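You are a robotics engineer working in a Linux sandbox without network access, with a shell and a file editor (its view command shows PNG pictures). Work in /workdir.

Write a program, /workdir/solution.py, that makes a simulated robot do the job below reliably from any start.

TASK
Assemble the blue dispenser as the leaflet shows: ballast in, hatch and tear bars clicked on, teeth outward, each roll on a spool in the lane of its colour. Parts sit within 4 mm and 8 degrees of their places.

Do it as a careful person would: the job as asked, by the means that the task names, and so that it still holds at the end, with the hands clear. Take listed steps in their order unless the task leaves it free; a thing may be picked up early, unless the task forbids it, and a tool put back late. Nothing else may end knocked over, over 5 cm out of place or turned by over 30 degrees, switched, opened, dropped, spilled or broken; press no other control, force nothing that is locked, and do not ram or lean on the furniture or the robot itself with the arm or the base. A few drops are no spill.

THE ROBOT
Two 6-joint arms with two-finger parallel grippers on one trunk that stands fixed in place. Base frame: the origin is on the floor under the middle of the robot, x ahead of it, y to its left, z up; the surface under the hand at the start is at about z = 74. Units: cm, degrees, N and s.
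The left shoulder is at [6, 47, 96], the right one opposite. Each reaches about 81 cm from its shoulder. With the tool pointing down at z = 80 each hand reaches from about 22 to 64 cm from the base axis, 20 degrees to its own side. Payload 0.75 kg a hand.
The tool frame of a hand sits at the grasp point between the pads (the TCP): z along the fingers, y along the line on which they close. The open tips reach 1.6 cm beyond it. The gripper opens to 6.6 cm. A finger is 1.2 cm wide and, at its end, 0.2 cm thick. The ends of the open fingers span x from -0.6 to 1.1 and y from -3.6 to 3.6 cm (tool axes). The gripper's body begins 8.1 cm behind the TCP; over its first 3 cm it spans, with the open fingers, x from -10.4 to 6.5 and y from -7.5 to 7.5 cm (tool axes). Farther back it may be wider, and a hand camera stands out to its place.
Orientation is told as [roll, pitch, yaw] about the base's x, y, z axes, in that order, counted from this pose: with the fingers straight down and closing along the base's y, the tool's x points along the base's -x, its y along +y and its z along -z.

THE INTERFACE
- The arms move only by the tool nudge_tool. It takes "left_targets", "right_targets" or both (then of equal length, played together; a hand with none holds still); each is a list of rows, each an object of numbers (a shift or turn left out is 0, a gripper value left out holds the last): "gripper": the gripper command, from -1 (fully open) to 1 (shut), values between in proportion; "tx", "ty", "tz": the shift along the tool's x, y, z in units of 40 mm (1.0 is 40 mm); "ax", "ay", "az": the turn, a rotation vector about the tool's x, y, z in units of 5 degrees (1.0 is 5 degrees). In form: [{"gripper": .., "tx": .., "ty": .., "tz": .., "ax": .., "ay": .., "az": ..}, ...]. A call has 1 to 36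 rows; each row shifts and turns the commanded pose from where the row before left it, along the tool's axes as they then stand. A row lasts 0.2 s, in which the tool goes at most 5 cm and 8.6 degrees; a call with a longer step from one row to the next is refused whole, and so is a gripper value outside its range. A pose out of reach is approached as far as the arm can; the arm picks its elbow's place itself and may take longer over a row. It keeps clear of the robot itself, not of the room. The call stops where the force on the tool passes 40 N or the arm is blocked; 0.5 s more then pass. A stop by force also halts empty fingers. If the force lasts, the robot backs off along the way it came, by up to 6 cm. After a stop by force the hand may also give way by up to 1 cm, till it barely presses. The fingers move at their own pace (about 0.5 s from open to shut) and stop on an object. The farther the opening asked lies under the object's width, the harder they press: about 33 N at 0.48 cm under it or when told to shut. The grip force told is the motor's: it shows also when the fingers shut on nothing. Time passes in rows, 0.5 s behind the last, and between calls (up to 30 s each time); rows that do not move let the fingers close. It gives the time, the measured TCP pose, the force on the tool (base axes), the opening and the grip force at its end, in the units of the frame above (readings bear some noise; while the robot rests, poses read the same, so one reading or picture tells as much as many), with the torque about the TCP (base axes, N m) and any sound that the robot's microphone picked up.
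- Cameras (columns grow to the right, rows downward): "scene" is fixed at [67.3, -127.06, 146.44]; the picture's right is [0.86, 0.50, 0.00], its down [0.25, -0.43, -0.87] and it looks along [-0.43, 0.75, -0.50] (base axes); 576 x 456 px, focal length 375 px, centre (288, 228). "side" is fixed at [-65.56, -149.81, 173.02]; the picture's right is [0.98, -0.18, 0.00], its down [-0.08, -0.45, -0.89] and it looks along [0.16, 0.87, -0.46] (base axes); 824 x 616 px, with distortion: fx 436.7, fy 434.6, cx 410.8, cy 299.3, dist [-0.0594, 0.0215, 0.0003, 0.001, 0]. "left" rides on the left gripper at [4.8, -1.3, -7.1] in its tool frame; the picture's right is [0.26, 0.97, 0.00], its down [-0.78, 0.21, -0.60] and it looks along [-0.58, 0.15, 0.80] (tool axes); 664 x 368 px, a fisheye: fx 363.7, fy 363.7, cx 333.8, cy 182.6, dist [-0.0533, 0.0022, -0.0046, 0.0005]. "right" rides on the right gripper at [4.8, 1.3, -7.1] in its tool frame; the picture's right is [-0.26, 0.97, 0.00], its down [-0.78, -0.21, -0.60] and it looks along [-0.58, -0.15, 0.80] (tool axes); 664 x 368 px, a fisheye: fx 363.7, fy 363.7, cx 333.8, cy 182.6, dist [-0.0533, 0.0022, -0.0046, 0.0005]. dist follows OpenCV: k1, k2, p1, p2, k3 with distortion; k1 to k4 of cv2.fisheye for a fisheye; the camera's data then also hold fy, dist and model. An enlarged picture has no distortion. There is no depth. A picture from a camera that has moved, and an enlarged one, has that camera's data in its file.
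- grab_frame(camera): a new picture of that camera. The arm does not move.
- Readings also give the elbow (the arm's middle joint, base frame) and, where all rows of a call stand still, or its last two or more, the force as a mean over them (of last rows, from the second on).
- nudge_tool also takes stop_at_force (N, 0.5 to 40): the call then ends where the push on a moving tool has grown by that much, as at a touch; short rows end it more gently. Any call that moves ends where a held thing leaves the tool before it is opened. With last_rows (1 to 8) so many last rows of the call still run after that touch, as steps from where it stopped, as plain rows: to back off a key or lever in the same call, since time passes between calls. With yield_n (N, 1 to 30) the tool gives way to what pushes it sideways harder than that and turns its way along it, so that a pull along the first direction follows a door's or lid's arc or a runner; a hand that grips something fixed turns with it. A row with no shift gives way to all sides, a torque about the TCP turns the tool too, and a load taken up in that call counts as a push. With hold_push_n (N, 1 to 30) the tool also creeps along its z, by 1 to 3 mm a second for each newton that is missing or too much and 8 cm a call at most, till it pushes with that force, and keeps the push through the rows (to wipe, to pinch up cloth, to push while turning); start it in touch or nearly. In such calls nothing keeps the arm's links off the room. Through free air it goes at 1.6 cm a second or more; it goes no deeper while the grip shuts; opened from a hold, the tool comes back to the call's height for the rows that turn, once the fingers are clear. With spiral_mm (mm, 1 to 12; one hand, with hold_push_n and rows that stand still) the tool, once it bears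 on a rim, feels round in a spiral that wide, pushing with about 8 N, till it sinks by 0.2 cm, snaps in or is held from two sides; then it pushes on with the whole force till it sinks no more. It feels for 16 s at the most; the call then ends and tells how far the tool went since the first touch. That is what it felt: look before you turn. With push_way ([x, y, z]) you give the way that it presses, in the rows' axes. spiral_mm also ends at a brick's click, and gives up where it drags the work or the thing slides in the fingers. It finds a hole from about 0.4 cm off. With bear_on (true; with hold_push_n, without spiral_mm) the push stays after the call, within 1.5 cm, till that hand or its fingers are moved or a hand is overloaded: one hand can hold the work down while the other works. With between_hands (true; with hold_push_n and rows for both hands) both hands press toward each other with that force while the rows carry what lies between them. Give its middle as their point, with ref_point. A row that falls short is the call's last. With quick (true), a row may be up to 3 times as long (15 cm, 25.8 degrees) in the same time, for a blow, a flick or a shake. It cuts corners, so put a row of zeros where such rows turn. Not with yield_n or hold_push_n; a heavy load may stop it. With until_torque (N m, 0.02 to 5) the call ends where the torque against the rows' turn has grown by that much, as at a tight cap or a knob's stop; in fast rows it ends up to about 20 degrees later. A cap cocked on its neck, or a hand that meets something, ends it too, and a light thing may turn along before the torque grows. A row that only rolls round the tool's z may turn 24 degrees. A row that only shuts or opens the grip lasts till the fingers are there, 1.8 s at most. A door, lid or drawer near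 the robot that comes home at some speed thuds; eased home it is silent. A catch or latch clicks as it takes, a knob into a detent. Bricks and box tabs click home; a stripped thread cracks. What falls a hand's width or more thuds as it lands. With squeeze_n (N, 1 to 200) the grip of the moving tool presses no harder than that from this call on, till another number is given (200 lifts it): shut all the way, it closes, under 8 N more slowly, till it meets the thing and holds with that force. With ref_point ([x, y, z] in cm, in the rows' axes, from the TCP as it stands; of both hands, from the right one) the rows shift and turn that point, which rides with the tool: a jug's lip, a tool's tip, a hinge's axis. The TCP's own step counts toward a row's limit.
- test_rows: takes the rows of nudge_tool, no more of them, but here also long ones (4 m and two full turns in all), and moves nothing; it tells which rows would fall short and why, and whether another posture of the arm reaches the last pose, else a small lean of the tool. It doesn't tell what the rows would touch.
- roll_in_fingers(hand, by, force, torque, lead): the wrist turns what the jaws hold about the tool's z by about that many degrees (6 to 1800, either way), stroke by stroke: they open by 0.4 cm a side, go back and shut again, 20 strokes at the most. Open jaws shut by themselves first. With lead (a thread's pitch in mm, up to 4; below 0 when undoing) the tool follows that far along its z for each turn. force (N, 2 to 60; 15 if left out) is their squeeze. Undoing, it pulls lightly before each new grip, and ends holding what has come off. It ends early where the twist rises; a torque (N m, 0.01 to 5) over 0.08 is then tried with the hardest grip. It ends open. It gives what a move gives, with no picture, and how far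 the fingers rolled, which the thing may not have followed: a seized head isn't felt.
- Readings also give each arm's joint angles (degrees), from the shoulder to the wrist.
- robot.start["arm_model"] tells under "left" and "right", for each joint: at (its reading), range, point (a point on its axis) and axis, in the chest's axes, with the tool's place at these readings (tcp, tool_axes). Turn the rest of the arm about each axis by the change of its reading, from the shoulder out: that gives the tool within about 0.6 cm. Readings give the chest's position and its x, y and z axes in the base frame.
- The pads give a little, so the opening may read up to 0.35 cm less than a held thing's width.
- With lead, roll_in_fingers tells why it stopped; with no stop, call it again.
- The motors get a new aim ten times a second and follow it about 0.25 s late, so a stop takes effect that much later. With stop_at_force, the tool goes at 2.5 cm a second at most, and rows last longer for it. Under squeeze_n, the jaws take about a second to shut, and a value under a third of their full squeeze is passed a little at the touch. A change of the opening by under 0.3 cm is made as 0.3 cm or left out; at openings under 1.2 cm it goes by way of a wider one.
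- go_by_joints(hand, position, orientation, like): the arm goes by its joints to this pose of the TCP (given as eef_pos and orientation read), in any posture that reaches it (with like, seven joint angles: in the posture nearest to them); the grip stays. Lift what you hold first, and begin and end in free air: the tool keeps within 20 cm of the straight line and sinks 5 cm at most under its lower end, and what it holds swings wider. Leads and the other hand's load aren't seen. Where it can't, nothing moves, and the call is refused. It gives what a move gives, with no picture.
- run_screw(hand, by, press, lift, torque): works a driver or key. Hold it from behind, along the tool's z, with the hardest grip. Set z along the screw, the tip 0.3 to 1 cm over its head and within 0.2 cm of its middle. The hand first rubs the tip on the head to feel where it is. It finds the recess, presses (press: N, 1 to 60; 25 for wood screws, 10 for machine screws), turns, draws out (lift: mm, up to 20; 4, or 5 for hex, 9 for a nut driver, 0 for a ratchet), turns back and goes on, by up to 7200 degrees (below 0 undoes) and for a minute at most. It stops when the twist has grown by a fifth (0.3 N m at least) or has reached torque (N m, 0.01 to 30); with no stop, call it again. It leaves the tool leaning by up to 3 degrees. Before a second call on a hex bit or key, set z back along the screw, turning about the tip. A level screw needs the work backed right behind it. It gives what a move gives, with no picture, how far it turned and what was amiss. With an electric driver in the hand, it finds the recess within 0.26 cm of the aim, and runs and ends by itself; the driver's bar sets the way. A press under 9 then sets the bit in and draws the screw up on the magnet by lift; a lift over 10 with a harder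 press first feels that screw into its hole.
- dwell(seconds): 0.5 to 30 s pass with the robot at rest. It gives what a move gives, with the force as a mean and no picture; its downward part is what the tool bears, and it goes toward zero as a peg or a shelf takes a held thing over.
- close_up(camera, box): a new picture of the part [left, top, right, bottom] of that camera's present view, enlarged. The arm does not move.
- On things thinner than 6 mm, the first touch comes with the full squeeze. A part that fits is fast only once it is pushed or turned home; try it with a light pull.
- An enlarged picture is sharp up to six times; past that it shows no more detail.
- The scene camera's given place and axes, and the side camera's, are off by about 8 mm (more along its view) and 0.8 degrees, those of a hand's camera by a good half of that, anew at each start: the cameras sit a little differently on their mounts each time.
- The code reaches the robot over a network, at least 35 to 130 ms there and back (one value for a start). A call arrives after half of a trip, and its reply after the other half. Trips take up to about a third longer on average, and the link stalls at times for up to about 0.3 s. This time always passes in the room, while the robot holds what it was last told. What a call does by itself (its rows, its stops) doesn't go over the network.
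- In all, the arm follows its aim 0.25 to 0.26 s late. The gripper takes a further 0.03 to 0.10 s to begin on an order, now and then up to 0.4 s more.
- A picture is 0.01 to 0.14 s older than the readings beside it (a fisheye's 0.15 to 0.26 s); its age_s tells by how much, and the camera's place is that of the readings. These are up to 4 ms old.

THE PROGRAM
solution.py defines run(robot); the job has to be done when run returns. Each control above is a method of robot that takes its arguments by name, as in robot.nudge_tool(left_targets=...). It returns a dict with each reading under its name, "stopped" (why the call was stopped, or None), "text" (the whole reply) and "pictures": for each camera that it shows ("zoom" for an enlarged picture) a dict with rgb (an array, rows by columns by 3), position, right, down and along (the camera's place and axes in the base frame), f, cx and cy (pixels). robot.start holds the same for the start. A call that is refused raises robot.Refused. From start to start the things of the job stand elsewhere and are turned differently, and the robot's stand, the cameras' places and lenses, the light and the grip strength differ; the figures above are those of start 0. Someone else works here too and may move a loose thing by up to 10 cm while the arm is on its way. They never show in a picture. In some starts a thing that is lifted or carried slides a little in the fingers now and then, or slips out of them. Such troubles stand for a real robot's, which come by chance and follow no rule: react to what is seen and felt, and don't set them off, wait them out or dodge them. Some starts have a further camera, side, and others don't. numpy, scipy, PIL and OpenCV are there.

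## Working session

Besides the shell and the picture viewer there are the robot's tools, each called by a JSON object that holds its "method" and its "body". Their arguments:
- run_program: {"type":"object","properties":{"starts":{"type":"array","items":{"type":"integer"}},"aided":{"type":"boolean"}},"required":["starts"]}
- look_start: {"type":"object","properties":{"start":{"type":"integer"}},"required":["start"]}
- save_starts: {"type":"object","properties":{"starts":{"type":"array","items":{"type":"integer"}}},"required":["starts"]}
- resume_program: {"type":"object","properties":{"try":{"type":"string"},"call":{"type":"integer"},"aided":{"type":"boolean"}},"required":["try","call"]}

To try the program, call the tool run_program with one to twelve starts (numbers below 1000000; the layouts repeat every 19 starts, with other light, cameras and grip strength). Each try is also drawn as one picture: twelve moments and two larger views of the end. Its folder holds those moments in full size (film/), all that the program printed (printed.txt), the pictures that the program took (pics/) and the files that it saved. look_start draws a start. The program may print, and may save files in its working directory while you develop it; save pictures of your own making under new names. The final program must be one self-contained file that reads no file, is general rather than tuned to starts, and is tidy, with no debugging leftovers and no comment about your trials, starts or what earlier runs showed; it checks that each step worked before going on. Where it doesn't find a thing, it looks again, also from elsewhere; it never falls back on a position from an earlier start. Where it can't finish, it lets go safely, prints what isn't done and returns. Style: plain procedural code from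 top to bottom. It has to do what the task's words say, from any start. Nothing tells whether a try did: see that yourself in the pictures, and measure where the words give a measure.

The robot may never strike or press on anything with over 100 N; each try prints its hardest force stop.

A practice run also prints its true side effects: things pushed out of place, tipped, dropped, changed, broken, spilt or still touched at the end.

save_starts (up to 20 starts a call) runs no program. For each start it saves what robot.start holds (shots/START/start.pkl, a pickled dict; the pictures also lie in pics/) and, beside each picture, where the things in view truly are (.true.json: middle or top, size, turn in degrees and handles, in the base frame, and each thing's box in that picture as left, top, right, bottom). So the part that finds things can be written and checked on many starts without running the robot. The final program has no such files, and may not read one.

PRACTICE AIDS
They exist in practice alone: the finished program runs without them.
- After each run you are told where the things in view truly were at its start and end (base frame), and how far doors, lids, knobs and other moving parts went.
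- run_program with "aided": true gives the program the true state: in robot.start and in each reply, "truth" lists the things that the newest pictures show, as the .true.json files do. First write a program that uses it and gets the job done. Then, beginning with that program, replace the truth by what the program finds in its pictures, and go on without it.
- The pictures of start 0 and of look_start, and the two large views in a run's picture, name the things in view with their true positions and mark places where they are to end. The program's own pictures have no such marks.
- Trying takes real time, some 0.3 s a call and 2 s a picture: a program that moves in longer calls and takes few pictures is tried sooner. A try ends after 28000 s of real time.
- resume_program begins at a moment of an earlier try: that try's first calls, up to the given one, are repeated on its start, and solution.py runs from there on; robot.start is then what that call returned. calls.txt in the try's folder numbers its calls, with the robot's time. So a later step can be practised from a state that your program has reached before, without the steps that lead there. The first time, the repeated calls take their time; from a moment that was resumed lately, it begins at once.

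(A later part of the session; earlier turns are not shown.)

```bash
cd /workdir && cat src/g_plan.py src/h_handle.py
```

```text
# ---------------------------------------------------------------- choosing grasps

TILTS = (0, 14, -14, 26, -26, 36, -36, 44, -44, 50, -50)
# Where the fingertips go (x, y, z), the turn of the line on which they close, the width there, the opening, a cost.
PINCHES = {"ballast": [(0, 0, 1.35, 0, 1.15, 3.0, 0), (0, 0, 1.35, 90, 4.95, OPEN, 5)],
           "hatch": [(0, 0, 0.92, 0, 1.15, 3.0, 0), (0, 0, 0.92, 90, 4.25, 6.0, 5)],
           "bar": [(0, 0, 0.3, 90, 3.35, 5.0, 0), (0, -0.3, 0.35, 0, 2.0, 3.8, 20)],
           "spool": [(0, 0, 0.5, 0, 1.6, 3.2, 0)],
           "roll": [(0, 4.615, 0.4, 0, 1.5, 3.4, 0)], "reel": [(0, 4.355, 0.42, 0, 2.0, 3.4, 0)]}
ROUGH_PINCHES = {"ballast": [(x, 0, 0.35, 0, 2.75, 4.6, 0) for x in (-3.8, 3.8)],
                 "hatch": [(x, 0, 0.3, 0, 3.7, 5.4, 0) for x in (-4.2, 4.2)],
                 "bar": [(0, 0, 0.3, 90, 3.35, 4.3, 1), (0, -0.3, 0.35, 0, 2.0, 3.3, 0)]}


def grasp(tip, axes, width, opening, cost, out=(0, 0, 1), rough=False):
    """A way to hold a thing, in its frame: the tool's pose, the width there, the opening to come with, the way out."""
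    return dict(G=pose(np.asarray(tip) - axes @ TIP, axes), width=width, opening=opening, cost=cost, out=np.array(out), rough=rough)


def grasps_from_above(kind, rough=False):
    """Grasps for a thing that stands upright; each may lean about the line on which the fingers close.
    Rough ones are also askew: they only serve to fetch a thing out of a tight place."""
    pinches = PINCHES[kind] + rough * ROUGH_PINCHES.get(kind, [])
    errors = list(itertools.product((0, 15, -15, 30, -30), (0, 10, -10, 20, -20))) if rough else [(0, 0)]
    result = []
    for (x, y, z, yaw, width, opening, cost), (skew, slant), tilt, flip in itertools.product(pinches, errors, TILTS, (0, 180)):
        axes = turn("z", yaw + flip + skew) @ turn("x", slant) @ DOWN @ turn("y", tilt)
        tip = np.r_[0.55 * (y > 4) * axes[:2, 2] + (x, y), z + 0.5 * abs(axes[2, 0]) + 0.5 * opening * abs(axes[2, 1])]
        cost = cost + (tilt / 25) ** 2 + (skew / 12) ** 2 + (slant / 6) ** 2
        result.append(grasp(tip, axes, width, opening, cost, rough=rough))
    return result


def grasps_across_faces():
    """Grasps over both faces of a roll and the rim of its spool."""
    leans = [(turn("z", skew) @ turn("x", 90) @ turn("z", flip), (skew / 10) ** 2) for skew in (0, 12, -12, 24, -24) for flip in (0, 180)]
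    return [grasp((0, 3.15, 0), axes, 3.0, OPEN, cost, -axes[:, 2]) for axes, cost in leans]


def across_faces(hold):
    return abs(hold["out"][2]) < 0.5


def alike(kind, T):
    """The poses in which a thing looks the same as at T."""
    angles = range(0, 360, 10) if kind in ROUND else (0,) if kind == "bar" else (0, 180)
    return np.array([T @ flat(0, 0, angle, 0) for angle in angles])


def distances(thing, points):
    """How near each point comes to a thing's solids; below zero inside."""
    local = apply(inv(thing["T"]), points)
    corners = np.vstack(hulls(thing))
    near = np.all((local > corners.min(0) - 2) & (local < corners.max(0) + 2), axis=1)
    result = np.full(len(points), 2.0)
    if near.any():
        result[near] = np.min([(local[near] @ own[:, :3].T + own[:, 3]).max(1) for own in MODELS[thing["kind"]]["planes"]], axis=0)
    return result


def crowding(T, opening, things, ground):
    """How tight the room is round a hand at T; infinite where it would touch something."""
    own = hand_points(opening)
    points, margin = apply(T, own), 0.07 * (TIP[2] - own[:, 2])
    if headroom(points - np.outer(margin, (0, 0, 1)), ground) < 0.1:
        return np.inf
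    room = min([1.0] + [(distances(thing, points) - margin).min() for thing in things])
    return np.inf if room < 0.08 else 0.3 / room - 0.3


def effort(hand, poses):
    """The strain of coming down to these poses from above."""
    return np.maximum(strain(hand, poses), strain(hand, lifted(poses, 4.5)))


def options_for(holds, poses, things, extra=None, hands=HANDS):
    """For each hand and grasp that works at one of a thing's poses: (cost, hand, grasp, the index of the pose)."""
    ground, result = heights(0.5, ()), []
    for hand, hold in itertools.product(hands, holds):
        opening = hold["opening"] if extra is None else min(OPEN, hold["width"] + extra)
        costs, best = effort(hand, poses @ hold["G"]) + hold["cost"] / 2, (np.inf,)
        for i in np.argsort(costs):
            if costs[i] >= best[0]:
                break
            cost = costs[i] + crowding(poses[i] @ hold["G"], opening, things, ground)
            best = (cost, hand, hold, i) if cost < best[0] else best
        result += [best] * (len(best) > 1)
    return sorted(result, key=lambda option: option[0])


def free_spots(thing):
    """Poses in which a thing can be put down on the table, by place and turn."""
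    free = STATE["tabletop"] & (heights(1.5, standing(thing)) <= TABLE)
    places = PLAN[::4, ::4][free[::4, ::4]]
    turns = np.array([flat(0, 0, yaw) @ RESTS[thing["kind"]][0] for yaw in range(0, 360, 15)])
    spots = pose(np.c_[places, np.zeros(len(places))])[:, None] @ turns
    corners = np.array(hulls(thing)[0])
    rim = np.vstack([(corners + np.roll(corners, shift, axis=0)) / 2 for shift in (0, 4)] + [corners / 2])
    points = np.moveaxis(spots[..., :2, :3] @ rim.T + spots[..., :2, 3:], -2, -1)
    return spots, free[tuple(np.moveaxis(cells(points), -1, 0))].all(-1)


def stopover(thing, picks, places):
    """Where to put a thing down between one of the picks and one of the grasps that can place it."""
    spots, free = free_spots(thing)
    things, ground = standing(thing), heights(0.5, ())
    first, second = (np.array([np.where(free, cost + hold["cost"] / 2 + effort(hand, spots @ hold["G"]), np.inf)
                               for cost, hand, hold, _ in options]) for options in (picks, places))
    then = np.broadcast_to(second.min(0).argmin(1)[:, None] if thing["kind"] in ROUND else np.arange(free.shape[1]), free.shape)
    near = widened(heights(0, things) > TABLE, 8)[tuple(cells(spots[:, 0, :2, 3]).T)]
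    totals = first.min(0) + np.take_along_axis(second.min(0), then, 1).clip(None, 60) + 2 * near[:, None]
    totals += 0.03 * norm(spots[..., :2, 3] - (32, 0), axis=-1)
    best = (np.inf, None, None)
    for i, j in zip(*np.unravel_index(np.argsort(totals, axis=None)[:600], totals.shape)):
        if totals[i, j] >= best[0]:
            break
        pick, place = picks[first[:, i, j].argmin()], places[second[:, i, then[i, j]].argmin()]
        cost = totals[i, j] + crowding(spots[i, j] @ pick[2]["G"], pick[2]["opening"], things, ground) \
            + crowding(spots[i, then[i, j]] @ place[2]["G"], place[2]["opening"], things, ground)
        best = (cost, pick, spots[i, j]) if cost < best[0] else best
    return best


def held_grasp(thing):
    """The grasp in which a thing is held, as last measured."""
    return dict(thing["hold"], G=inv(thing["in_hand"]), cost=0)


def either_way_up(T):
    return np.vstack([alike("roll", T), alike("roll", T @ pose(axes=turn("y", 180)))])


def meeting(thing, offers):
    """Where the other hand can take a round thing over, in one of the offered (cost, grasp).
    Returns the thing's pose there, the turn of the thing to which the grasp applies, and the grasp."""
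    giver, taker, given = thing["hand"], OTHER[thing["hand"]], held_grasp(thing)
    leaving = cKDTree(np.vstack([apply(pose(back * given["out"]) @ given["G"], hand_points(opening))
                                 for back, opening in ((0, given["width"]), (0, given["opening"]), (2, given["opening"]))]))
    options = []
    for (cost, hold), spin in itertools.product(offers, either_way_up(np.eye(4))):
        own = hand_points(hold["opening"])
        coming = [apply(spin @ pose(back * hold["out"]) @ hold["G"], own) for back in (0, 3, 6)]
        room = min((leaving.query(points, distance_upper_bound=6)[0] + 0.15 * own[:, 2]).min() for points in coming)
        if room > 1.4:
            options.append((cost + hold["cost"] / 2 + 2 / room, spin, hold))
    angles = STATE["random"].uniform((-180, 90 if thing["kind"] == "reel" else 0, -180), (180, 90, 180), (20000, 3))
    poses = pose(STATE["random"].uniform((26, -20, 84), (50, 20, 104), (20000, 3)),
                 Rotation.from_euler("ZYZ", angles, degrees=True).as_matrix())
    ground = heights(2.0)

    def awkward(hand, hold, at):
        cost = np.maximum(*(strain(hand, at @ pose(back * hold["out"]) @ hold["G"]) for back in (0, 6)))
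        return cost + across_faces(hold) * (np.arccos(at[..., 2, 1].clip(-1, 1)) / 0.6) ** 2

    def in_free_air(hand, T, load=None):
        return headroom(arm_points(hand, joints_for(hand, T), hand_points(OPEN, load)), ground) > 3

    giving = awkward(giver, given, poses) + (poses[:, 2, 3] - 84) / 6 + 2 * ~STATE["tabletop"][tuple(cells(poses[:, :3, 3]).T)]
    best = [i for i in np.argsort(giving)[:1200] if giving[i] < np.inf and in_free_air(giver, poses[i] @ given["G"], thing)]
    totals = np.array([cost + giving[best] + awkward(taker, hold, poses[best] @ spin) for cost, spin, hold in options])
    for i, j in zip(*np.unravel_index(np.argsort(totals, axis=None)[:1000], totals.shape)) if totals.size else ():
        T, (_, spin, hold) = poses[best[j]], options[i]
        if totals[i, j] < np.inf and in_free_air(taker, T @ spin @ hold["G"]):
            return T, spin, hold
    raise Trouble("the hands find no way to pass the %s" % thing["kind"])


def plan(thing, goals, things, extra):
    """The pick to begin with, and what to do once the thing is held: ("place", the index of a goal),
    ("put down", a spot on the table) or ("pass", the grasps that the other hand may use)."""
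    kind = thing["kind"]
    holds = grasps_across_faces() if kind == "reel" else grasps_from_above(kind)
    places = options_for(holds, goals, things, extra)
    if thing.get("hand"):
        hold = held_grasp(thing)
        picks = [(0, thing["hand"], hold, None)]
        usable = [] if hold["rough"] or (kind == "reel" and not across_faces(hold)) else [hold]
        ways = [(place[0], picks[0], "place", place[3]) for place in options_for(usable, goals, things, extra, [thing["hand"]])]
    else:
        poses, near = alike(kind, thing["T"]), standing(thing)
        picks = options_for(grasps_from_above(kind) if kind == "reel" else holds, poses, near) \
            or options_for(grasps_from_above(kind, True), poses, near)[:20]
        ways = [(pick[0] + place[0], pick, "place", place[3]) for pick in picks for place in places
                if pick[1] == place[1] and pick[2] is place[2]]
    detour = 16 if thing.get("hand") else 8
    for pick in picks if kind in ("roll", "reel") and places else ():
        offers = [(place[0], place[2]) for place in places if place[1] != pick[1]]
        ways.append((pick[0] + offers[0][0] + detour + 6, pick, "pass", offers[:10]) if offers
                    else (pick[0] + places[0][0] + 2 * detour + 12, pick, "pass", [(0, hold) for hold in holds]))
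    if picks and places and kind != "reel" and all(way[0] > 14 for way in ways):
        cost, pick, spot = stopover(thing, picks, places)
        ways += [(cost + detour, pick, "put down", spot)] * (spot is not None)
    if not ways:
        raise Trouble("no grasp brings the %s to its place" % kind)
    return min(ways, key=lambda way: way[0])[1:]


# ---------------------------------------------------------------- taking, passing and putting down

def shut_on(hand, hold, kind):
    """Shuts the fingers, and opens them again unless they meet something as wide as expected."""
    width = grip(hand, 0)
    if width < hold["width"] - (1.4 if hold["rough"] and hold["width"] > 3 else 0.5) or width > hold["width"] + 0.5 + hold["rough"]:
        grip(hand, hold["opening"])
        raise Trouble("the fingers missed the %s" % kind)
    return min(width, hold["width"])


def note_held(thing, hand, hold, T, width):
    thing.update(hand=hand, hold=hold, in_hand=inv(tool(hand)) @ T, width=width)
    ARM[hand]["holds"] = thing


def take(thing, pick):
    """Picks a thing up, unless a last look shows it to lie otherwise than the pick assumed."""
    _, hand, hold, index = pick
    thing["T"] = expected = alike(thing["kind"], thing["T"])[index]
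    park(OTHER[hand])
    travel(hand, lifted(expected @ hold["G"], 3.2), hold["opening"])
    T = see_standing(thing, close_view(hand, outline(thing)))
    if np.any(np.array(gap(expected, T)) > (0.8, 8)):
        return
    P = T @ hold["G"]
    settle(hand, lifted(P, 2), 0.1)
    slide(hand, lifted(P, 0.6))
    slide(hand, P)
    if apply(tool(hand), TIP)[2] > apply(P, TIP)[2] + 0.25:
        slide(hand, P)
    note_held(thing, hand, hold, T, shut_on(hand, hold, thing["kind"]))
    slide(hand, lifted(P, 4))
    see_held(thing)


def let_go(thing, extra):
    """Opens the fingers by so much and lifts them clear; returns the hand."""
    hand = thing["hand"]
    thing["T"], thing["hand"], ARM[hand]["holds"] = where(thing), None, None
    grip(hand, min(OPEN, thing["hold"]["width"] + extra))
    slide(hand, lifted(tool(hand), 4))
    return hand


def put_down(thing, spot):
    hand = thing["hand"]
    park(OTHER[hand])
    travel(hand, lifted(spot @ inv(thing["in_hand"]), 3))
    see_held(thing)
    slide(hand, lifted(spot @ inv(thing["in_hand"]), 0.8))
    press(hand, 3, 10)
    if where(thing)[2, 3] > spot[2, 3] + 0.6:
        raise Trouble("something is in the way of the %s" % thing["kind"])
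    press(hand, 1, 6)
    let_go(thing, 1.6)
    thing["T"] = slid(spot, thing["T"])


def pass_over(thing, offers):
    """The other hand takes the thing over in the air."""
    giver, taker, given = thing["hand"], OTHER[thing["hand"]], thing["hold"]
    park(taker)
    T, spin, hold = meeting(thing, offers)
    travel(giver, T @ inv(thing["in_hand"]))
    see_held(thing)
    travel(taker, where(thing) @ spin @ pose(5 * hold["out"]) @ hold["G"], hold["opening"])
    quality, T = refine(thing, close_view(taker, outline(thing)), (0.5, 0.5, 0.5, 2, 2, 0.1))
    if quality < SURE - 0.1:
        raise Trouble("the %s hand cannot make out the %s" % (taker, thing["kind"]))
    way = -(T @ spin)[:3, :3] @ hold["out"]
    P = T @ spin @ hold["G"]
    slide(taker, pose(-3 * way) @ P)
    settle(taker, pose(-3 * way) @ P, 0.12, way=way)
    slide(taker, pose(-0.6 * way) @ P)
    slide(taker, P)
    width = shut_on(taker, hold, thing["kind"])
    away = pose(6 * where(thing)[:3, :3] @ given["out"]) @ tool(giver)
    ARM[giver]["holds"] = None
    note_held(thing, taker, hold, T @ spin, width)
    grip(giver, given["opening"])
    slide(giver, away)
    see_held(thing)
    park(giver)


def bring(thing, goals, extra):
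    """Gets a thing into a grasp that can set it in one of the goals; returns the index of that goal."""
    for _ in range(12):
        pick, action, detail = plan(thing, goals, standing(thing), extra)
        if not thing.get("hand"):
            take(thing, pick)
        elif action == "put down":
            put_down(thing, detail)
        elif action == "pass":
            pass_over(thing, detail)
        else:
            return detail
    raise Trouble("the %s could not be brought to its place" % thing["kind"])


# ---------------------------------------------------------------- setting a held thing into its seat

def miss(thing, seat):
    """How far a thing is beside and above a seat, and how far it is turned from it."""
    T = where(thing)
    angle = np.degrees(np.arccos(min(1, abs(T[:3, 2] @ seat[:3, 2])))) if thing["kind"] in ROUND else gap(T, seat)[1]
    return norm((T - seat)[:2, 3]), (T - seat)[2, 3], angle


def see_seat(hand, thing, base, seat):
    """One picture of a thing and the base that it goes on; returns it and the seat's pose in the room."""
    picture = close_view(hand, np.vstack([outline(thing), (base["T"] @ seat)[:3, 3] + box(-4, 4, -4, 4, -1, 1)]))
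    if thing.get("hand"):
        see_held(thing, picture)
    return picture, see_standing(base, picture) @ seat


def hover(thing, place, height):
    hand, P = thing["hand"], place @ inv(thing["in_hand"])
    slide(hand, lifted(P, height + 0.5))
    slide(hand, lifted(P, height))
    settle(hand, lifted(P, height), point=thing["in_hand"][:3, 3])


def line_up(thing, base, seat, height):
    """Holds a thing that high over its seat on a base, as seen from the hand; returns the seat's pose in the room."""
    hand = thing["hand"]
    park(OTHER[hand])
    travel(hand, lifted(base["T"] @ seat @ inv(thing["in_hand"]), height + 2))
    for attempt in range(4):
        place = see_seat(hand, thing, base, seat)[1]
        beside, above, angle = miss(thing, place)
        if abs(above - height) < 0.4 and max(beside / 0.05, angle / 0.8) < 1 + attempt / 2:
            break
        hover(thing, place, height)
    return place


def sink(thing, place, depth, forces):
    """Lowers a thing with growing force until it is no more than depth above its place; tells whether it is."""
    for force in forces:
        press(thing["hand"], force, 8 + int(3 * max(0, miss(thing, place)[1])))
        if miss(thing, place)[1] < depth:
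            break
    arrived = miss(thing, place)[1] < depth
    press(thing["hand"], 1, 8)
    return arrived


def click(thing):
    """Presses a thing down until it is heard to snap in; tells whether it was."""
    before = STATE["snaps"]
    for force, rows in ((4, 6), (30, 10), (35, 10)):
        if STATE["snaps"] == before:
            press(thing["hand"], force, rows)
    press(thing["hand"], 1, 10)
    return STATE["snaps"] > before


def confirm(hand, thing, base, seat, within):
    """Looks whether a thing that was let go sits in its seat."""
    picture, place = see_seat(hand, thing, base, seat)
    try:
        thing["T"] = see_freely(thing, picture, thing["T"][:3, 3])
    except Trouble:
        forget(thing)
        raise
    beside, above, angle = miss(thing, place)
    if np.hypot(beside, above) > within or angle > 5:
        raise Trouble("the %s does not sit right" % thing["kind"])
```

```bash
cd /workdir && cat src/i_job.py dev.py mkcp.py tr.sh ld.py pv.py
```

```text
# ---------------------------------------------------------------- the job

WELL, LID = pose((0, -5.36, 1.05)), pose((0, -5.36, 3.34))
POSTS = [pose((x, -9.525, 6.99)) for x in LANES]
AXLES = [pose((x, 3.77, 6.92), turn("y", 90)) for x in LANES]


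def loose(*kinds):
    things = [thing for thing in known(*kinds) if "seat" not in thing]
    if not things:
        raise Trouble("no %s is in sight" % kinds[0])
    return things


def install(thing, seats, height, extra, go_in, lift=0.0):
    """Brings a part over one of its seats in the body, sets it in by go_in, lets go and checks it."""
    body = known("body")[0]
    for _ in range(3):
        seat = seats[bring(thing, lifted(body["T"] @ seats, lift), extra)]
        if go_in(thing, line_up(thing, body, seat, height)):
            confirm(let_go(thing, extra), thing, body, seat, 0.4 if thing["kind"] == "reel" else 0.3)
            thing.update(seat=seat, T=body["T"] @ seat)
            return
        slide(thing["hand"], lifted(body["T"] @ seat @ inv(thing["in_hand"]), height + 1))
        see_held(thing)
    raise Trouble("the %s does not go in" % thing["kind"])


def fit_ballast():
    install(loose("ballast")[0], alike("ballast", WELL), 3.4, 0.5, lambda thing, place: sink(thing, place, 0.35, (4, 6, 9)), 1.25)


def fit_hatch():
    install(loose("hatch")[0], alike("hatch", LID), 0.9, 1.0, lambda thing, place: click(thing))


def fit_bar():
    bar = min(loose("bar"), key=lambda thing: -100 if thing.get("hand") else thing["T"][0, 3])
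    free = [post for post in POSTS if not any(np.allclose(post, other.get("seat", 0)) for other in known("bar"))]
    install(bar, np.array(free), 1.0, 1.0, lambda thing, place: click(thing))


def stand_spool():
    """Moves a spool from the table into a hole of the board, where a roll can be slipped over it."""
    spool, board = loose("spool")[0], loose("board")[0]
    free = [hole for hole in holes() if all(norm((hole - other["T"])[:2, 3]) > 7 for other in standing(spool, board))]
    seats = inv(board["T"]) @ np.vstack([alike("spool", hole) for hole in free or holes()])
    for _ in range(3):
        seat = seats[bring(spool, board["T"] @ seats, 1.4)]
        if sink(spool, line_up(spool, board, seat, 1.3), 0.35, (3, 5)):
            confirm(let_go(spool, 1.4), spool, board, seat, 0.35)
            spool["T"] = board["T"] @ seat
            return
    raise Trouble("the spool does not go into the board")


def slip_on(roll):
    """Lowers a roll over a spool that stands in the board; the two then count as one reel."""
    if not any(in_hole(spool) for spool in loose("spool")):
        stand_spool()
    spools = [spool for spool in loose("spool") if in_hole(spool)]
    goals = np.vstack([alike("roll", lifted(spool["T"], 1.3)) for spool in spools])
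    for _ in range(3):
        index = bring(roll, goals, 1.6)
        spool = spools[index * len(spools) // len(goals)]
        seat = alike("roll", np.eye(4))[index % (len(goals) // len(spools))]
        place = line_up(roll, spool, seat, 3.5)
        if sink(roll, place, 1.6, (3, 5, 7)):
            hand = let_go(roll, 1.6)
            forget(spool)
            roll.update(kind="reel", T=spool["T"])
            if miss(roll, see_standing(roll, close_view(hand, outline(roll))))[1] < -0.3:
                raise Trouble("the roll did not go all the way on to the spool")
            return
        slide(roll["hand"], lifted(place @ inv(roll["in_hand"]), 4.5))
    raise Trouble("the roll does not go over the spool")


def enter_lane(reel, place):
    """The roll goes between the walls first; then the spool, which is square in the fingers, finds its notches."""
    if not sink(reel, place, 4.6, (2,)):
        return False
    axle = np.sign(reel["in_hand"][1, 2]) * np.array([0, 1, 0])
    square = Rotation.align_vectors([axle], [reel["in_hand"][:3, 2]])[0].as_matrix()
    reel["in_hand"] = pose(reel["in_hand"][:3, 3] * (1, 0, 1), square @ reel["in_hand"][:3, :3])
    hover(reel, place, 3.0)
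    return sink(reel, place, 0.35, (4, 5, 6, 8))


def fit_roll(lane):
    roll = min(loose("roll", "reel"), key=lambda thing: norm(thing["colour"] - STATE["lane colours"][lane]))
    if norm(roll["colour"] - STATE["lane colours"], axis=1).argmin() != lane:
        raise Trouble("no roll of this lane's colour is in sight")
    if roll["kind"] == "roll":
        slip_on(roll)
    install(roll, either_way_up(AXLES[lane]), 8.2, 1.0, enter_lane)


STEPS = [("the ballast", fit_ballast, ()), ("the hatch", fit_hatch, ())] + [("a tear bar", fit_bar, ())] * 3 \
    + [("the roll of lane %d" % (lane + 1), fit_roll, (lane,)) for lane in range(3)]


def recover():
    """Lifts the hands clear, frees them and looks at everything again."""
    for hand in HANDS:
        if not ARM[hand]["holds"]:
            grip(hand, max(ARM[hand]["opening"], 3))
        if tool(hand)[2, 3] < TABLE + 14:
            slide(hand, lifted(tool(hand), 3))
    if not any(ARM[hand]["holds"] for hand in HANDS):
        take_stock(take_survey(whole_table()))


def attempt(step, arguments):
    for _ in range(4):
        try:
            return step(*arguments)
        except Trouble as trouble:
            print("Trying again, as %s." % trouble)
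            recover()
    return step(*arguments)


def run(robot):
    wake_up(robot)
    left = list(STEPS)
    try:
        STATE["things"].append(find_body())
        learn_arms(known("body")[0])
        take_stock(take_survey(whole_table()))
        while left:
            attempt(*left[0][1:])
            left.pop(0)
    except (Trouble, robot.Refused) as trouble:
        print("Stopped, as %s. Not done: %s." % (trouble, ", ".join(step[0] for step in left)))
    for hand in HANDS:
        park(hand)

# ================= development harness
import pickle, time, traceback
np.set_printoptions(precision=2, suppress=True, linewidth=200)
LOG = []; T0 = time.time(); TAG = ['']
class Spy:
    def __init__(s, robot): s.r = robot; s.start = robot.start; s.Refused = robot.Refused; s.n = 0; s.reply = robot.start
    def __getattr__(s, name):
        def call(**kw):
            r = getattr(s.r, name)(**kw); s.n += 1
            if name not in ('grab_frame', 'close_up'):
                s.reply = r
                LOG.append(dict(kind=name, n=s.n, kw=kw, r={k: v for k, v in r.items() if k != 'pictures'}, arm={h: {k: np.copy(ARM[h][k]) for k in ('command', 'side', 'q')} for h in HANDS}))
                extra = [l for l in r['text'].split('\n') if not l.startswith(('clock', 'left_', 'right_', 'chest', 'left joints', 'right joints', 'stops so far'))]
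                if extra or r['stopped']: say('   >>', r['stopped'] or '', ' | '.join(extra)[:300])
            if r.get('truth'): STATE['truth'] = r['truth']
            return r
        return call
LINES = []
def say(*a): LINES.append('%4d ' % STATE['robot'].n + ' '.join(str(x) for x in a))
_prepared = prepared
def prepared(hand, picture):
    p = _prepared(hand, picture)
    q = {k: v for k, v in p.items() if k not in ('smooth', 'maps', 'rgb')}
    q['png'] = cv2.imencode('.jpg', p['rgb'], [cv2.IMWRITE_JPEG_QUALITY, 97, cv2.IMWRITE_JPEG_SAMPLING_FACTOR, cv2.IMWRITE_JPEG_SAMPLING_FACTOR_444])[1]
    LOG.append(dict(kind='pic', n=STATE['robot'].n, pic=q, tool=tool(hand), tag=TAG[-1], truth=STATE.get('truth'), opening=ARM[hand]['opening'], other=tool(OTHER[hand]),
                    things=[(t['kind'], where(t), t.get('hand')) for t in STATE['things']]))
    return p
def savelog():
    pickle.dump(LOG, open('log.pkl', 'wb')); open('trace.txt', 'w').write('\n'.join(LINES) + '\n')
def checkpoint():
    pickle.dump((ARM, {k: v for k, v in STATE.items() if k not in ('robot', 'reply')}, STATE['robot'].n), open('cp_%04d.pkl' % STATE['robot'].n, 'wb'))
    say('CHECKPOINT')
_refine = refine
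def refine(thing, picture, *a, **k):
    q, T = _refine(thing, picture, *a, **k)
    if picture.get('model') != 'fisheye':
        e = next(e for e in LOG[::-1] if e['kind'] == 'pic'); e.setdefault('fits', []).append((thing['kind'], T)); e.setdefault('priors', []).append((thing['kind'], where(thing), q))
        say('     fit %-7s q=%.2f' % (thing['kind'], q), to_six(inv(where(thing)) @ T), 'many' * (len(a) > 2 and len(a[2]) > 10))
    return q, T
def brief(x):
    if isinstance(x, dict) and 'kind' in x: return x['kind']
    if isinstance(x, dict) and 'G' in x: return 'w%.1f/t%.0f%s' % (x['width'], np.degrees(np.arccos(min(1, abs(x['G'][2, 2])))), '!' * x['rough'])
    if isinstance(x, np.ndarray) and x.shape == (4, 4): return str(x[:3, 3].round(1))
    if isinstance(x, tuple): return '(' + ' '.join(brief(y) for y in x) + ')'
    if isinstance(x, (float, np.floating)): return '%.2f' % x
    if isinstance(x, (str, int, bool, np.bool_, np.integer)) or x is None: return str(x)
    return '.'
def traced(name, before=True, after=None):
    f = globals()[name]
    def g(*a, **k):
        if before: say(name, *map(brief, a)); TAG.append(name + ' ' + ' '.join(brief(x) for x in a[:1] if isinstance(x, dict)))
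        n = STATE['robot'].n
        try: r = f(*a, **k)
        except Trouble as t: say('  !!', name, t); raise
        finally:
            if before: TAG.pop()
        if after: say('    ', name, after(r, *a), '(%d calls)' % (STATE['robot'].n - n))
        return r
    globals()[name] = g
for name in ('take', 'put_down', 'pass_over', 'line_up', 'let_go', 'confirm', 'slip_on', 'stand_spool', 'enter_lane', 'find_body', 'learn_arms', 'take_survey', 'recover'): traced(name)
traced('settle', False, lambda r, *a: '%.2f' % r)
traced('shut_on', False, lambda r, h, *a: '%.2f' % ARM[h]['opening'])
PLACE = [np.eye(4)]
def _seat(r, hand, thing, *a): PLACE[0] = r[1]; return rel(thing)
def rel(thing):
    B = known('body')[0]['T'][:3, :3]; return '%s ang %.1f' % (B.T @ (where(thing) - PLACE[0])[:3, 3], miss(thing, PLACE[0])[2])
traced('see_seat', False, _seat)
traced('press', False, lambda r, h, f, n: '%g/%d %s F %s' % (f, n, rel(ARM[h]['holds']) if ARM[h]['holds'] else '', STATE['robot'].reply[h + '_contact_force']))
traced('take_stock', False, lambda r, *a: ' '.join('%s[%.0f,%.0f]' % (t['kind'], *where(t)[:2, 3]) for t in STATE['things']))
traced('plan', False, lambda r, *a: brief(r))
_attempt = attempt
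def attempt(step, arguments):
    checkpoint(); say('=====', step.__name__, arguments, 'real %.0f clock %s' % (time.time() - T0, STATE['robot'].reply['clock'])); return _attempt(step, arguments)
def restore(robot):
    import base64, zlib
    arm, state, n = pickle.loads(zlib.decompress(base64.b64decode(CP)))
    ARM.update(arm); STATE.update(snaps=0, tabletop=np.zeros(GRID, bool)); STATE.update(state); STATE['robot'] = Spy(robot); STATE['robot'].n = n; take_readings(robot.start)
_run = run
def run(robot):
    try:
        if 'CP' in globals():
            restore(robot)
            if 'experiment' in globals(): return experiment()
            done = sum('seat' in t for t in STATE['things'])
            if len(STATE['things']) == 1: take_stock(take_survey(whole_table()))
            for step in STEPS[done:done + globals().get('COUNT', 8)]: attempt(*step[1:])
        else: _run(Spy(robot))
    except Exception:
        print(traceback.format_exc()[-700:])
    finally:
        say('END real %.0f' % (time.time() - T0)); savelog(); print('seated', sum('seat' in t for t in STATE['things']), 'calls', STATE['robot'].n, 'real %.0f' % (time.time() - T0))
import sys,glob,zlib,base64
f=glob.glob(f'runs/{int(sys.argv[1]):03d}_start{sys.argv[3] if len(sys.argv)>3 else "*"}/cp_{int(sys.argv[2]):04d}.pkl')[0]
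open('cp.py','w').write('\nCP = %r\n'%base64.b64encode(zlib.compress(open(f,'rb').read())))
#!/bin/bash
# tr.sh RUN START FROM TO
f=$(ls -d runs/$(printf %03d $1)_start$2)/trace.txt
grep -v ">>  stops so far" $f | sed 's/ | stops so far.*//; s/ (1 calls)//; s/ (0 calls)//; s/  */ /g' | awk -v a=${3:-0} -v b=${4:-99999} '$1>=a && $1<=b' | cut -c1-170
import glob,pickle,sys
for f in sorted(glob.glob('/workdir/src/[a-z]_*.py')): exec(open(f).read())
np.set_printoptions(precision=2,suppress=True,linewidth=220)
from mont import mont
def rundir(n,s=None): return sorted(glob.glob(f'/workdir/runs/{int(n):03d}_start{"*" if s is None else s}'))[0]
def load(n,s=None): return pickle.load(open(rundir(n,s)+'/log.pkl','rb'))
def pic(e):
    p=dict(e['pic']);p['rgb']=cv2.imdecode(p['png'],1);p['maps']={}
    p['smooth']=cv2.GaussianBlur(np.sqrt(p['rgb'].astype(np.float32)+10),(0,0),0.8);return p
def bgr(p,g=0.8): return np.ascontiguousarray((255*(p['rgb'][...,::-1]/255.)**g).astype(np.uint8))
def draw(m,p,T,img=None,col=(0,0,255)):
    a=bgr(p) if img is None else img
    s=visible(m,p,T)
    if len(s['points']):
        for u,v in project(p,apply(T,s['points'])): cv2.circle(a,(int(round(u)),int(round(v))),1,col,-1)
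    return a
exec(open('/workdir/ld.py').read())
import argparse
p=argparse.ArgumentParser();p.add_argument('run');p.add_argument('-t',default='');p.add_argument('-n',default='');p.add_argument('-S',default=None);p.add_argument('-c',type=int,default=4);p.add_argument('-s',type=int,default=400);p.add_argument('-o',default='v/a.png');p.add_argument('-g',type=float,default=.75)
a=p.parse_args();L=load(a.run,a.S);ims=[]
def want(n):
    if not a.n: return True
    for w in a.n.split(','):
        lo,hi=(w.split('-')*2)[:2]
        if int(lo)<=n<=int(hi): return True
for e in L:
    if e['kind']=='pic' and any(t in str(e['tag']) for t in a.t.split(',')) and want(e['n']):
        P=pic(e);im=bgr(P,a.g)
        for kind,T in e.get('fits',[]): draw(MODELS[kind],P,inv(P['camera'])@T,im)
        cv2.putText(im,'%d %s %s'%(e['n'],P['hand'][0],e['tag']),(4,24),0,.8,(0,255,255),2);ims.append(im)
mont(ims,a.o,a.c,a.s);print(len(ims))
```

View /workdir/runs/020_start3/film.png

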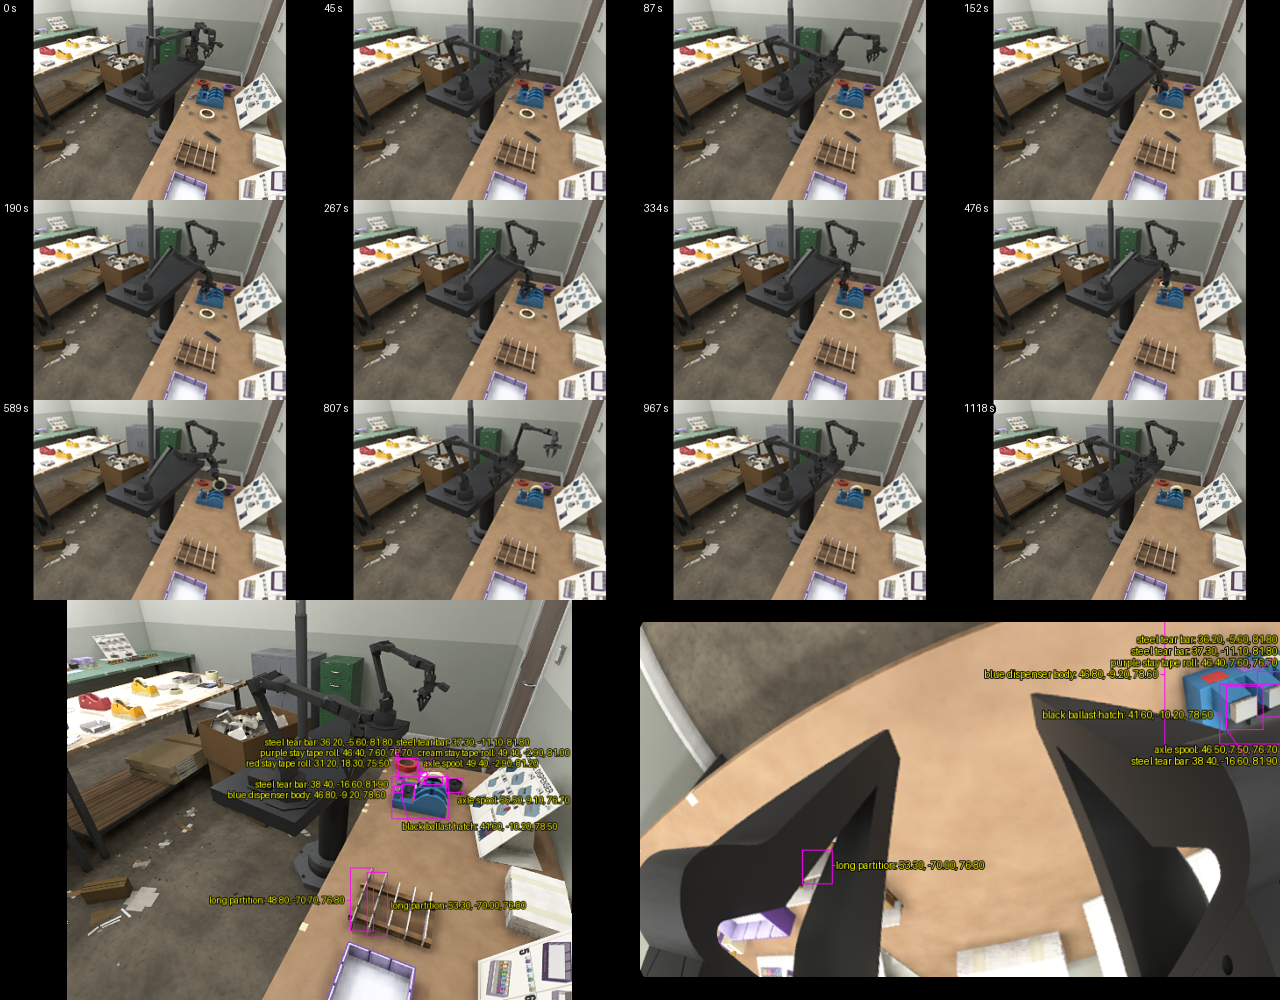

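```bash
cd /workdir && cat runs/020_start3/printed.txt; ./tr.sh 20 3 237 700 | cut -c1-130 | head -170; ls -la runs/*/log.pkl | awk '{print $5, $9}' | tr '\n' ' '; nproc; free -g
```

```text
Trying again, as the reel does not go in.
Trying again, as the roll slipped out of the fingers.
Trying again, as the reel is not where it was.
Trying again, as the roll is not where it was.
Trying again, as the roll is not where it was.
Stopped, as no roll of this lane's colour is in sight. Not done: the roll of lane 2, the roll of lane 3.
seated 6 calls 593 real 1003
 237 fit body q=0.76 [-0. 0.03 -0. -0.13 -0.05 0.08] 
 237 see_seat [ 0.01 0.07 -0.24] ang 1.0
 237 fit bar q=0.77 [-0.05 -0.13 0.2 -2.14 2.89 -0.81] 
 237 CHECKPOINT
 237 ===== fit_roll (0,) real 354 clock 439.7
 237 slip_on roll
 237 plan ((0.57 right w1.5/t14 22) place 21)
 237 take roll (0.57 right w1.5/t14 22)
 239 fit roll q=0.96 [-0.02 0.08 0.07 0.17 -0.17 -0.24] 
 241 settle 0.11 (2 calls)
 244 shut_on 1.47
 246 fit roll q=0.47 [-0.1 0.01 -0.09 -0.25 1.11 -0.01] 
 246 fit roll q=0.47 [-0.1 0.01 -0.09 -0.25 1.11 -0.01] many
 246 plan ((0 right w1.5/t13 None) place 20)
 246 line_up roll spool [0. 0. 0.] 3.50
 248 fit roll q=0.50 [-0.05 0.01 -0.05 0.34 0.27 -0.01] 
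 248 fit roll q=0.50 [-0.04 0.01 -0.05 0.36 0.23 -1.24] many
 248 fit spool q=0.73 [-0.06 0.21 -0.03 -0.07 0.09 3.49] 
 248 see_seat [0.17 0.26 5.21] ang 0.7
 250 settle 0.06
 251 fit roll q=0.54 [-0.01 -0. 0. -0.08 0.1 -0. ] 
 251 fit roll q=0.54 [-0.01 -0. 0. -0.08 0.1 -0. ] many
 251 fit spool q=0.82 [ 0.02 0.02 -0.03 -0.1 0.14 1.61] 
 251 see_seat [ 0.04 -0.02 3.65] ang 0.2
 252 press 3/18 [-0.18 0.17 2.75] ang 0.8 F [3.4, 4.9, 6.0]
 253 press 5/16 [-0.31 0.16 2.68] ang 1.0 F [1.4, 1.3, 7.1]
 254 press 7/16 [-0.12 0.07 0.99] ang 0.6 F [-2.6, -2.0, 7.1]
 255 press 1/8 [-0.14 0.11 1. ] ang 0.7 F [0.8, 1.1, 4.8]
 255 let_go roll 1.60
 258 fit reel q=0.56 [ 0.09 0.14 0.01 0.55 0.35 -0.75] 
 258 plan ((0.41 left w2.0/t0 0) pass .)
 258 take reel (0.41 left w2.0/t0 0)
 261 fit reel q=0.66 [-0.13 -0.13 0.02 0.37 0.01 -0.06] 
 262 settle 0.08
 265 shut_on 1.82
 267 fit reel q=0.50 [ 0.07 0.13 0.01 -0.39 -0.15 -0. ] 
 267 fit reel q=0.41 [ 0.02 -0.03 -0.06 -0.32 -1.15 -0. ] many
 267 plan ((0 left w2.0/t0 None) pass .)
 267 pass_over reel .
 269 fit reel q=0.51 [ 0.04 0.01 -0.07 0.8 -0.77 -0. ] 
 269 fit reel q=0.52 [ 0.12 -0.1 -0.39 2.14 -3.2 1.26] many
 271 fit reel q=0.44 [-0.28 -0.24 0.43 0.39 0.35 0. ] 
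 274 settle 0.10 (2 calls)
 277 shut_on 2.94
 280 fit reel q=0.56 [-0.01 -0.14 -0.16 0.95 0.83 -0. ] 
 280 fit reel q=0.73 [ -0.24 0.12 -0.36 3.13 1.45 -11.3 ] many
 281 plan ((0 right w3.0/t87 None) place 11)
 281 line_up reel body [-5.6 3.8 6.9] 8.20
 283 fit reel q=0.67 [-0.06 0.1 -0.02 0.45 -0.74 0. ] 
 283 fit body q=0.83 [-0.1 -0.15 -0. 0.03 -0.01 -0.89] 
 283 see_seat [ 0.25 0.24 10.37] ang 0.7
 290 settle 0.08 (5 calls)
 291 fit reel q=0.66 [-0.13 -0.3 -0. 0. 0.02 0. ] 
 291 fit body q=0.92 [ 0.11 0.04 -0.02 -0.18 0.12 0.83] 
 291 see_seat [-0.16 0. 7.87] ang 0.8
 299 settle 0.09 (6 calls)
 300 fit reel q=0.62 [ 0.03 -0.02 0. -0.01 -0. 0. ] 
 300 fit body q=0.91 [ 0. 0. -0.04 -0.14 -0.02 -0.06] 
 300 see_seat [ 0.06 -0.05 8.29] ang 0.3
 300 enter_lane reel [50. -3.3 81. ]
 301 press 2/32 [-0.15 0.13 7.84] ang 0.5 F [1.3, 3.2, 6.2]
 302 press 1/8 [-0.15 0.13 7.84] ang 0.5 F [2.6, 3.4, 5.3]
 304 fit reel q=0.62 [-0.05 0.04 -0. 0. 0.02 0. ] 
 304 plan ((0 right w3.0/t87 None) place 11)
 304 line_up reel body [-5.6 3.8 6.9] 8.20
 306 fit reel q=0.55 [-0.04 0.1 -0.03 0.25 -0.26 0.01] 
 306 fit reel q=0.60 [ 0.34 0.51 -0.02 0.33 -0.34 0. ] many
 306 fit body q=0.75 [-0.15 -0.07 0.06 0.06 0.03 -0.89] 
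 306 see_seat [ 0.15 0.04 10.07] ang 0.6
 314 settle 0.09 (6 calls)
 315 fit reel q=0.49 [ 0.16 0.31 -0.04 0.09 0.14 -0. ] 
 315 fit reel q=0.64 [ -1.08 -0.51 -0.02 -0.64 1.33 -15.21] many
 315 fit body q=0.80 [ 0.11 0.07 -0.02 -0.25 0.21 0.68] 
 315 see_seat [-0.07 -0.8 7.66] ang 1.3
 320 settle 0.04 (3 calls)
 321 fit reel q=0.61 [ 0.08 -0.07 0.01 -0.06 0.03 -0. ] 
 321 fit body q=0.96 [ 0.04 -0.08 -0.01 -0.08 0.08 0.26] 
 321 see_seat [-0. 0.2 8.24] ang 0.1
 329 settle 0.04 (6 calls)
 330 fit reel q=0.62 [ 0.03 -0.03 -0. -0. 0. 0. ] 
 330 fit body q=1.00 [ 0.02 0.06 -0.01 -0.09 0.06 -0.01] 
 330 see_seat [-0.01 -0.04 8.3 ] ang 0.1
 330 enter_lane reel [50. -3.3 81. ]
 331 press 2/32 [-0.22 0.09 7.53] ang 0.3 F [-0.1, 1.6, 4.9]
 332 press 1/8 [-0.22 0.09 7.53] ang 0.3 F [-0.6, -0.9, 3.6]
 334 fit reel q=0.63 [ 0.01 0.02 -0. 0.04 -0.03 0. ] 
 334 plan ((0 right w3.0/t87 None) place 9)
 334 line_up reel body [-5.6 3.8 6.9] 8.20
 336 fit reel q=0.62 [-0. -0.02 -0. 0.03 -0.03 0. ] 
 336 fit body q=0.62 [-0.13 -0.04 0.03 0.07 -0.15 -0.88] 
 336 see_seat [0.32 0.13 9.79] ang 0.2
 342 settle 0.06 (4 calls)
 343 fit reel q=0.61 [ 0.09 -0.03 -0. 0.07 -0.08 -0. ] 
 343 fit body q=0.78 [ 0.04 0.02 0. -0.11 0.22 0.47] 
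 343 see_seat [-0.02 0.04 8.28] ang 0.8
 343 enter_lane reel [50. -3.3 81.1]
 344 press 2/32 [-0.18 0.18 7.68] ang 0.6 F [0.9, 2.6, 7.3]
 345 press 1/8 [-0.18 0.18 7.68] ang 0.6 F [-0.1, -0.1, 3.7]
 347 fit reel q=0.61 [ 0.06 -0.04 -0. -0.04 0.06 0. ] 
 347 recover
 348 plan ((0 right w3.0/t87 None) place 9)
 348 line_up reel body [-5.6 3.8 6.9] 8.20
 350 fit reel q=0.63 [ 0.06 -0.05 0. 0.05 -0.07 0. ] 
 350 fit body q=0.75 [-0.09 -0.04 0.06 0.08 -0.02 -0.43] 
 350 see_seat [0.06 0.11 9.77] ang 0.0
 359 settle 0.08 (7 calls)
 360 fit reel q=0.62 [-0.03 -0.3 0. 0.32 -0.43 0.01] 
 360 fit body q=0.88 [ 0.15 0.04 -0.05 -0.11 0.07 0.58] 
 360 see_seat [-0.11 -0.07 8.22] ang 1.0
 369 settle 0.07 (7 calls)
 370 fit reel q=0.62 [ 0. -0. -0. 0.01 -0.02 -0. ] 
 370 fit body q=0.91 [-0. 0.02 -0.03 -0.09 0.16 0.22] 
 370 see_seat [-0.06 0.02 8. ] ang 0.4
 370 enter_lane reel [50. -3.3 81. ]
 371 press 2/31 [-0.16 0.39 7.66] ang 0.7 F [11.9, 16.2, 7.5]
 372 press 1/8 [-0.16 0.39 7.66] ang 0.7 F [13.2, 19.3, 7.6]
 374 fit reel q=0.61 [-0.03 0.02 -0. -0.01 0.02 -0. ] 
 374 plan ((0 right w3.0/t87 None) place 9)
 374 line_up reel body [-5.6 3.8 6.9] 8.20
 376 fit reel q=0.62 [ 0. -0.01 -0. 0.03 -0.03 -0. ] 
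 376 fit body q=0.74 [-0.1 -0.04 -0. -0. 0.05 -0.59] 
 376 see_seat [ 0.02 -0.06 10.11] ang 0.6
 386 settle 0.08 (8 calls)
 387 fit reel q=0.64 [-0.01 -0.01 -0. -0.02 0.03 -0. ] 
 387 fit body q=0.95 [ 0.1 0.06 -0.03 -0.11 0.21 0.68] 
 387 see_seat [-0.02 -0.06 8.18] ang 0.8
 387 enter_lane reel [50. -3.3 81. ]
 388 press 2/32 [-0.18 0.13 7.62] ang 0.6 F [0.4, 3.0, 9.2]
 389 press 1/8 [-0.18 0.13 7.63] ang 0.6 F [5.3, 8.2, 8.7]
 391 fit reel q=0.60 [ 0.01 0.01 -0. 0.01 0.01 -0. ] 
 391 fit reel q=0.68 [ 0.39 -0.15 0.36 -3.35 -2.06 12.04] many
 391 plan ((0 right w3.0/t90 None) place 10)
 391 line_up reel body [-5.6 3.8 6.9] 8.20
 393 fit reel q=0.71 [ 0. 0. -0. 0.06 -0. 0.01] 
 393 fit body q=0.92 [-0.06 -0. 0.06 -0. 0.08 -0.37] 
 393 see_seat [ 0.05 -0.19 8.98] ang 0.9
 397 settle 0.06 (2 calls)
 398 fit reel q=0.68 [-0. -0. 0.01 -0.09 -0.02 0. ] 
 398 fit body q=0.90 [ 0.01 0. 0.06 -0.07 0.03 0.04] 
 398 see_seat [0.04 0.04 8.14] ang 0.2
 398 enter_lane reel [50. -3.3 81.1]
 399 press 2/32 [-0.01 0.74 3.89] ang 1.4 F [2.7, 3.8, 4.3]
 400 press 1/8 [-0.02 0.75 3.78] ang 1.4 F [1.5, 1.5, 4.1]
 405 settle 0.03 (3 calls)
 406 press 4/17 [ 0.05 0.11 -0.02] ang 0.1 F [-0.1, 2.1, 7.1]
 407 press 1/8 [ 0.05 0.11 -0.02] ang 0.1 F [-0.3, 1.1, 5.1]
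 407 let_go reel 1.00
 409 confirm right reel body [-5.6 3.8 6.9] 0.40
 410 fit body q=0.66 [ 0.06 -0.06 0.06 -0.2 -0.17 0.05] 
 410 see_seat [0.02 0.16 0.01] ang 0.2
 410 fit reel q=0.79 [-0.2 0. 0. -0.11 0.15 0.01] 
 410 CHECKPOINT
 410 ===== fit_roll (1,) real 723 clock 770.9
 410 slip_on roll
 410 plan ((0.41 left w1.5/t0 3) place 37)
 410 take roll (0.41 left w1.5/t0 3)
 413 fit roll q=0.85 [-0.2 0.12 -0.02 0.1 0. -0.18] 
 416 settle 0.06 (3 calls)
 419 shut_on 1.33
 421 fit roll q=0.40 [ 0.17 -0.11 -0. -0.36 0.22 0. ] 
 421 fit roll q=0.47 [ 0.09 -0.04 -0.18 1.95 -4.23 1.93] many
 421 plan ((0 left w1.5/t5 None) place 42)
 421 line_up roll spool [0. 0. 0.] 3.50
 422 >> stopped in row 5 (left hand): the held thing left the tool; the commanded pose is now the measured one stops so far: 1, th
 422 !! line_up the roll slipped out of the fingers
 422 !! slip_on the roll slipped out of the fingers
 422 recover
 425 take_survey .
 456 take_stock body[47,-10] roll[32,18] reel[50,-3] spool[57,9] board[48,7] hatch[42,-11] ballast[42,-11] bar[39,-17] bar[38,-11]
 456 slip_on roll
12005387 runs/006_start18/log.pkl 37293113 runs/008_start11/log.pkl 37291368 runs/008_start16/log.pkl 37290508 runs/008_start8/log.pkl 5951270 runs/009_start9/log.pkl 6912751 runs/010_start9/log.pkl 673365 runs/011_start9/log.pkl 484935 runs/012_start9/log.pkl 474615 runs/013_start9/log.pkl 6455813 runs/014_start9/log.pkl 5 runs/015_start9/log.pkl 361292 runs/016_start9/log.pkl 3682459 runs/017_start9/log.pkl 5175450 runs/018_start0/log.pkl 5252386 runs/018_start5/log.pkl 5820607 runs/019_start0/log.pkl 6338955 runs/019_start1/log.pkl 6852056 runs/019_start2/log.pkl 6805611 runs/019_start3/log.pkl 5685542 runs/019_start4/log.pkl 6328441 runs/019_start5/log.pkl 5626875 runs/019_start6/log.pkl 6927435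 runs/019_start7/log.pkl 6576874 runs/019_start8/log.pkl 6057115 runs/019_start9/log.pkl 11779784 runs/020_start0/log.pkl 28549899 runs/020_start3/log.pkl 2
               total        used        free      shared  buff/cache   available
Mem:               3           0           3           0           0           3
Swap:              0           0           0
```

```bash
cd /workdir && python3 pv.py 20 -S 3 -n 246,251,258,267,271,280,300,330,391,398,421,410 -c 4 -s 440; cat t6.py mont.py
```

```text
12
exec(open('ld.py').read())
L=load(20,3);ims=[]
def knuckle(o,x=2.05,z=-5.0,r=1.05,y0=1.0,y1=3.05):
    return [[(x+r*np.cos(a),s*(o/2+y),z+r*np.sin(a)) for a in np.arange(12)*np.pi/6 for y in (y0,y1)] for s in (-1,1)]
import sys
args=[float(a) for a in sys.argv[1:]]
for n in (246,258,421,484,78,280):
    e=next(e for e in L if e['kind']=='pic' and e['n']==n);P=pic(e);im=bgr(P,.55);M=P['screens'][0][0]
    for sol,c in [(s,(0,255,0)) for s in fingers(e['opening'],8.)]+[(s,(0,0,255)) for s in knuckle(e['opening'],*args)]:
        p=apply(inv(M),sol)
        if (p[:,2]>.3).all(): cv2.polylines(im,[cv2.convexHull(project(P,p).astype(np.int32))],True,c,2)
    cv2.putText(im,'%.2f %s'%(e['opening'],P['rgb'].shape),(4,24),0,.8,(0,255,255),2);ims.append(im)
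mont(ims,'v/a.png',3,480)
import sys,cv2,numpy as np,os
def mont(files,out,cols=2,size=664,flip=False,gamma=1.0):
    ims=[]
    for f in files:
        a=cv2.imread(f) if isinstance(f,str) else f
        if flip: a=a[::-1,::-1]
        s=size/max(a.shape[:2]); a=cv2.resize(a,None,fx=s,fy=s,interpolation=cv2.INTER_AREA if s<1 else cv2.INTER_CUBIC)
        if gamma!=1: a=(255*(a/255.)**gamma).astype(np.uint8)
        a=a.copy()
        if isinstance(f,str): cv2.putText(a,os.path.basename(f)[:-4],(4,16),0,0.5,(0,255,255),1)
        ims.append(a)
    H=max(a.shape[0] for a in ims)
    ims=[np.pad(a,((0,H-a.shape[0]),(0,size-a.shape[1]),(0,0))) for a in ims]
    while len(ims)%cols: ims.append(ims[0]*0)
    cv2.imwrite(out,np.vstack([np.hstack(ims[i:i+cols]) for i in range(0,len(ims),cols)]))
if __name__=='__main__':
    import argparse,glob
    p=argparse.ArgumentParser();p.add_argument('dir');p.add_argument('ids',nargs='*');p.add_argument('-o',default='v/a.png');p.add_argument('-c',type=int,default=2);p.add_argument('-s',type=int,default=664);p.add_argument('-f',action='store_true');p.add_argument('-g',type=float,default=1.)
    a=p.parse_args()
    d=a.dir if os.path.isdir(a.dir) and not a.dir.isdigit() else glob.glob(f'runs/{int(a.dir):03d}_*')[0]
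    fs=[]
    for i in a.ids:
        fs+=sorted(glob.glob(f'{d}/pics/{int(i):03d}_*.png')) if i.isdigit() else sorted(glob.glob(f'{d}/{i}'))
    mont(fs,a.o,a.c,a.s,a.f,a.g)
```

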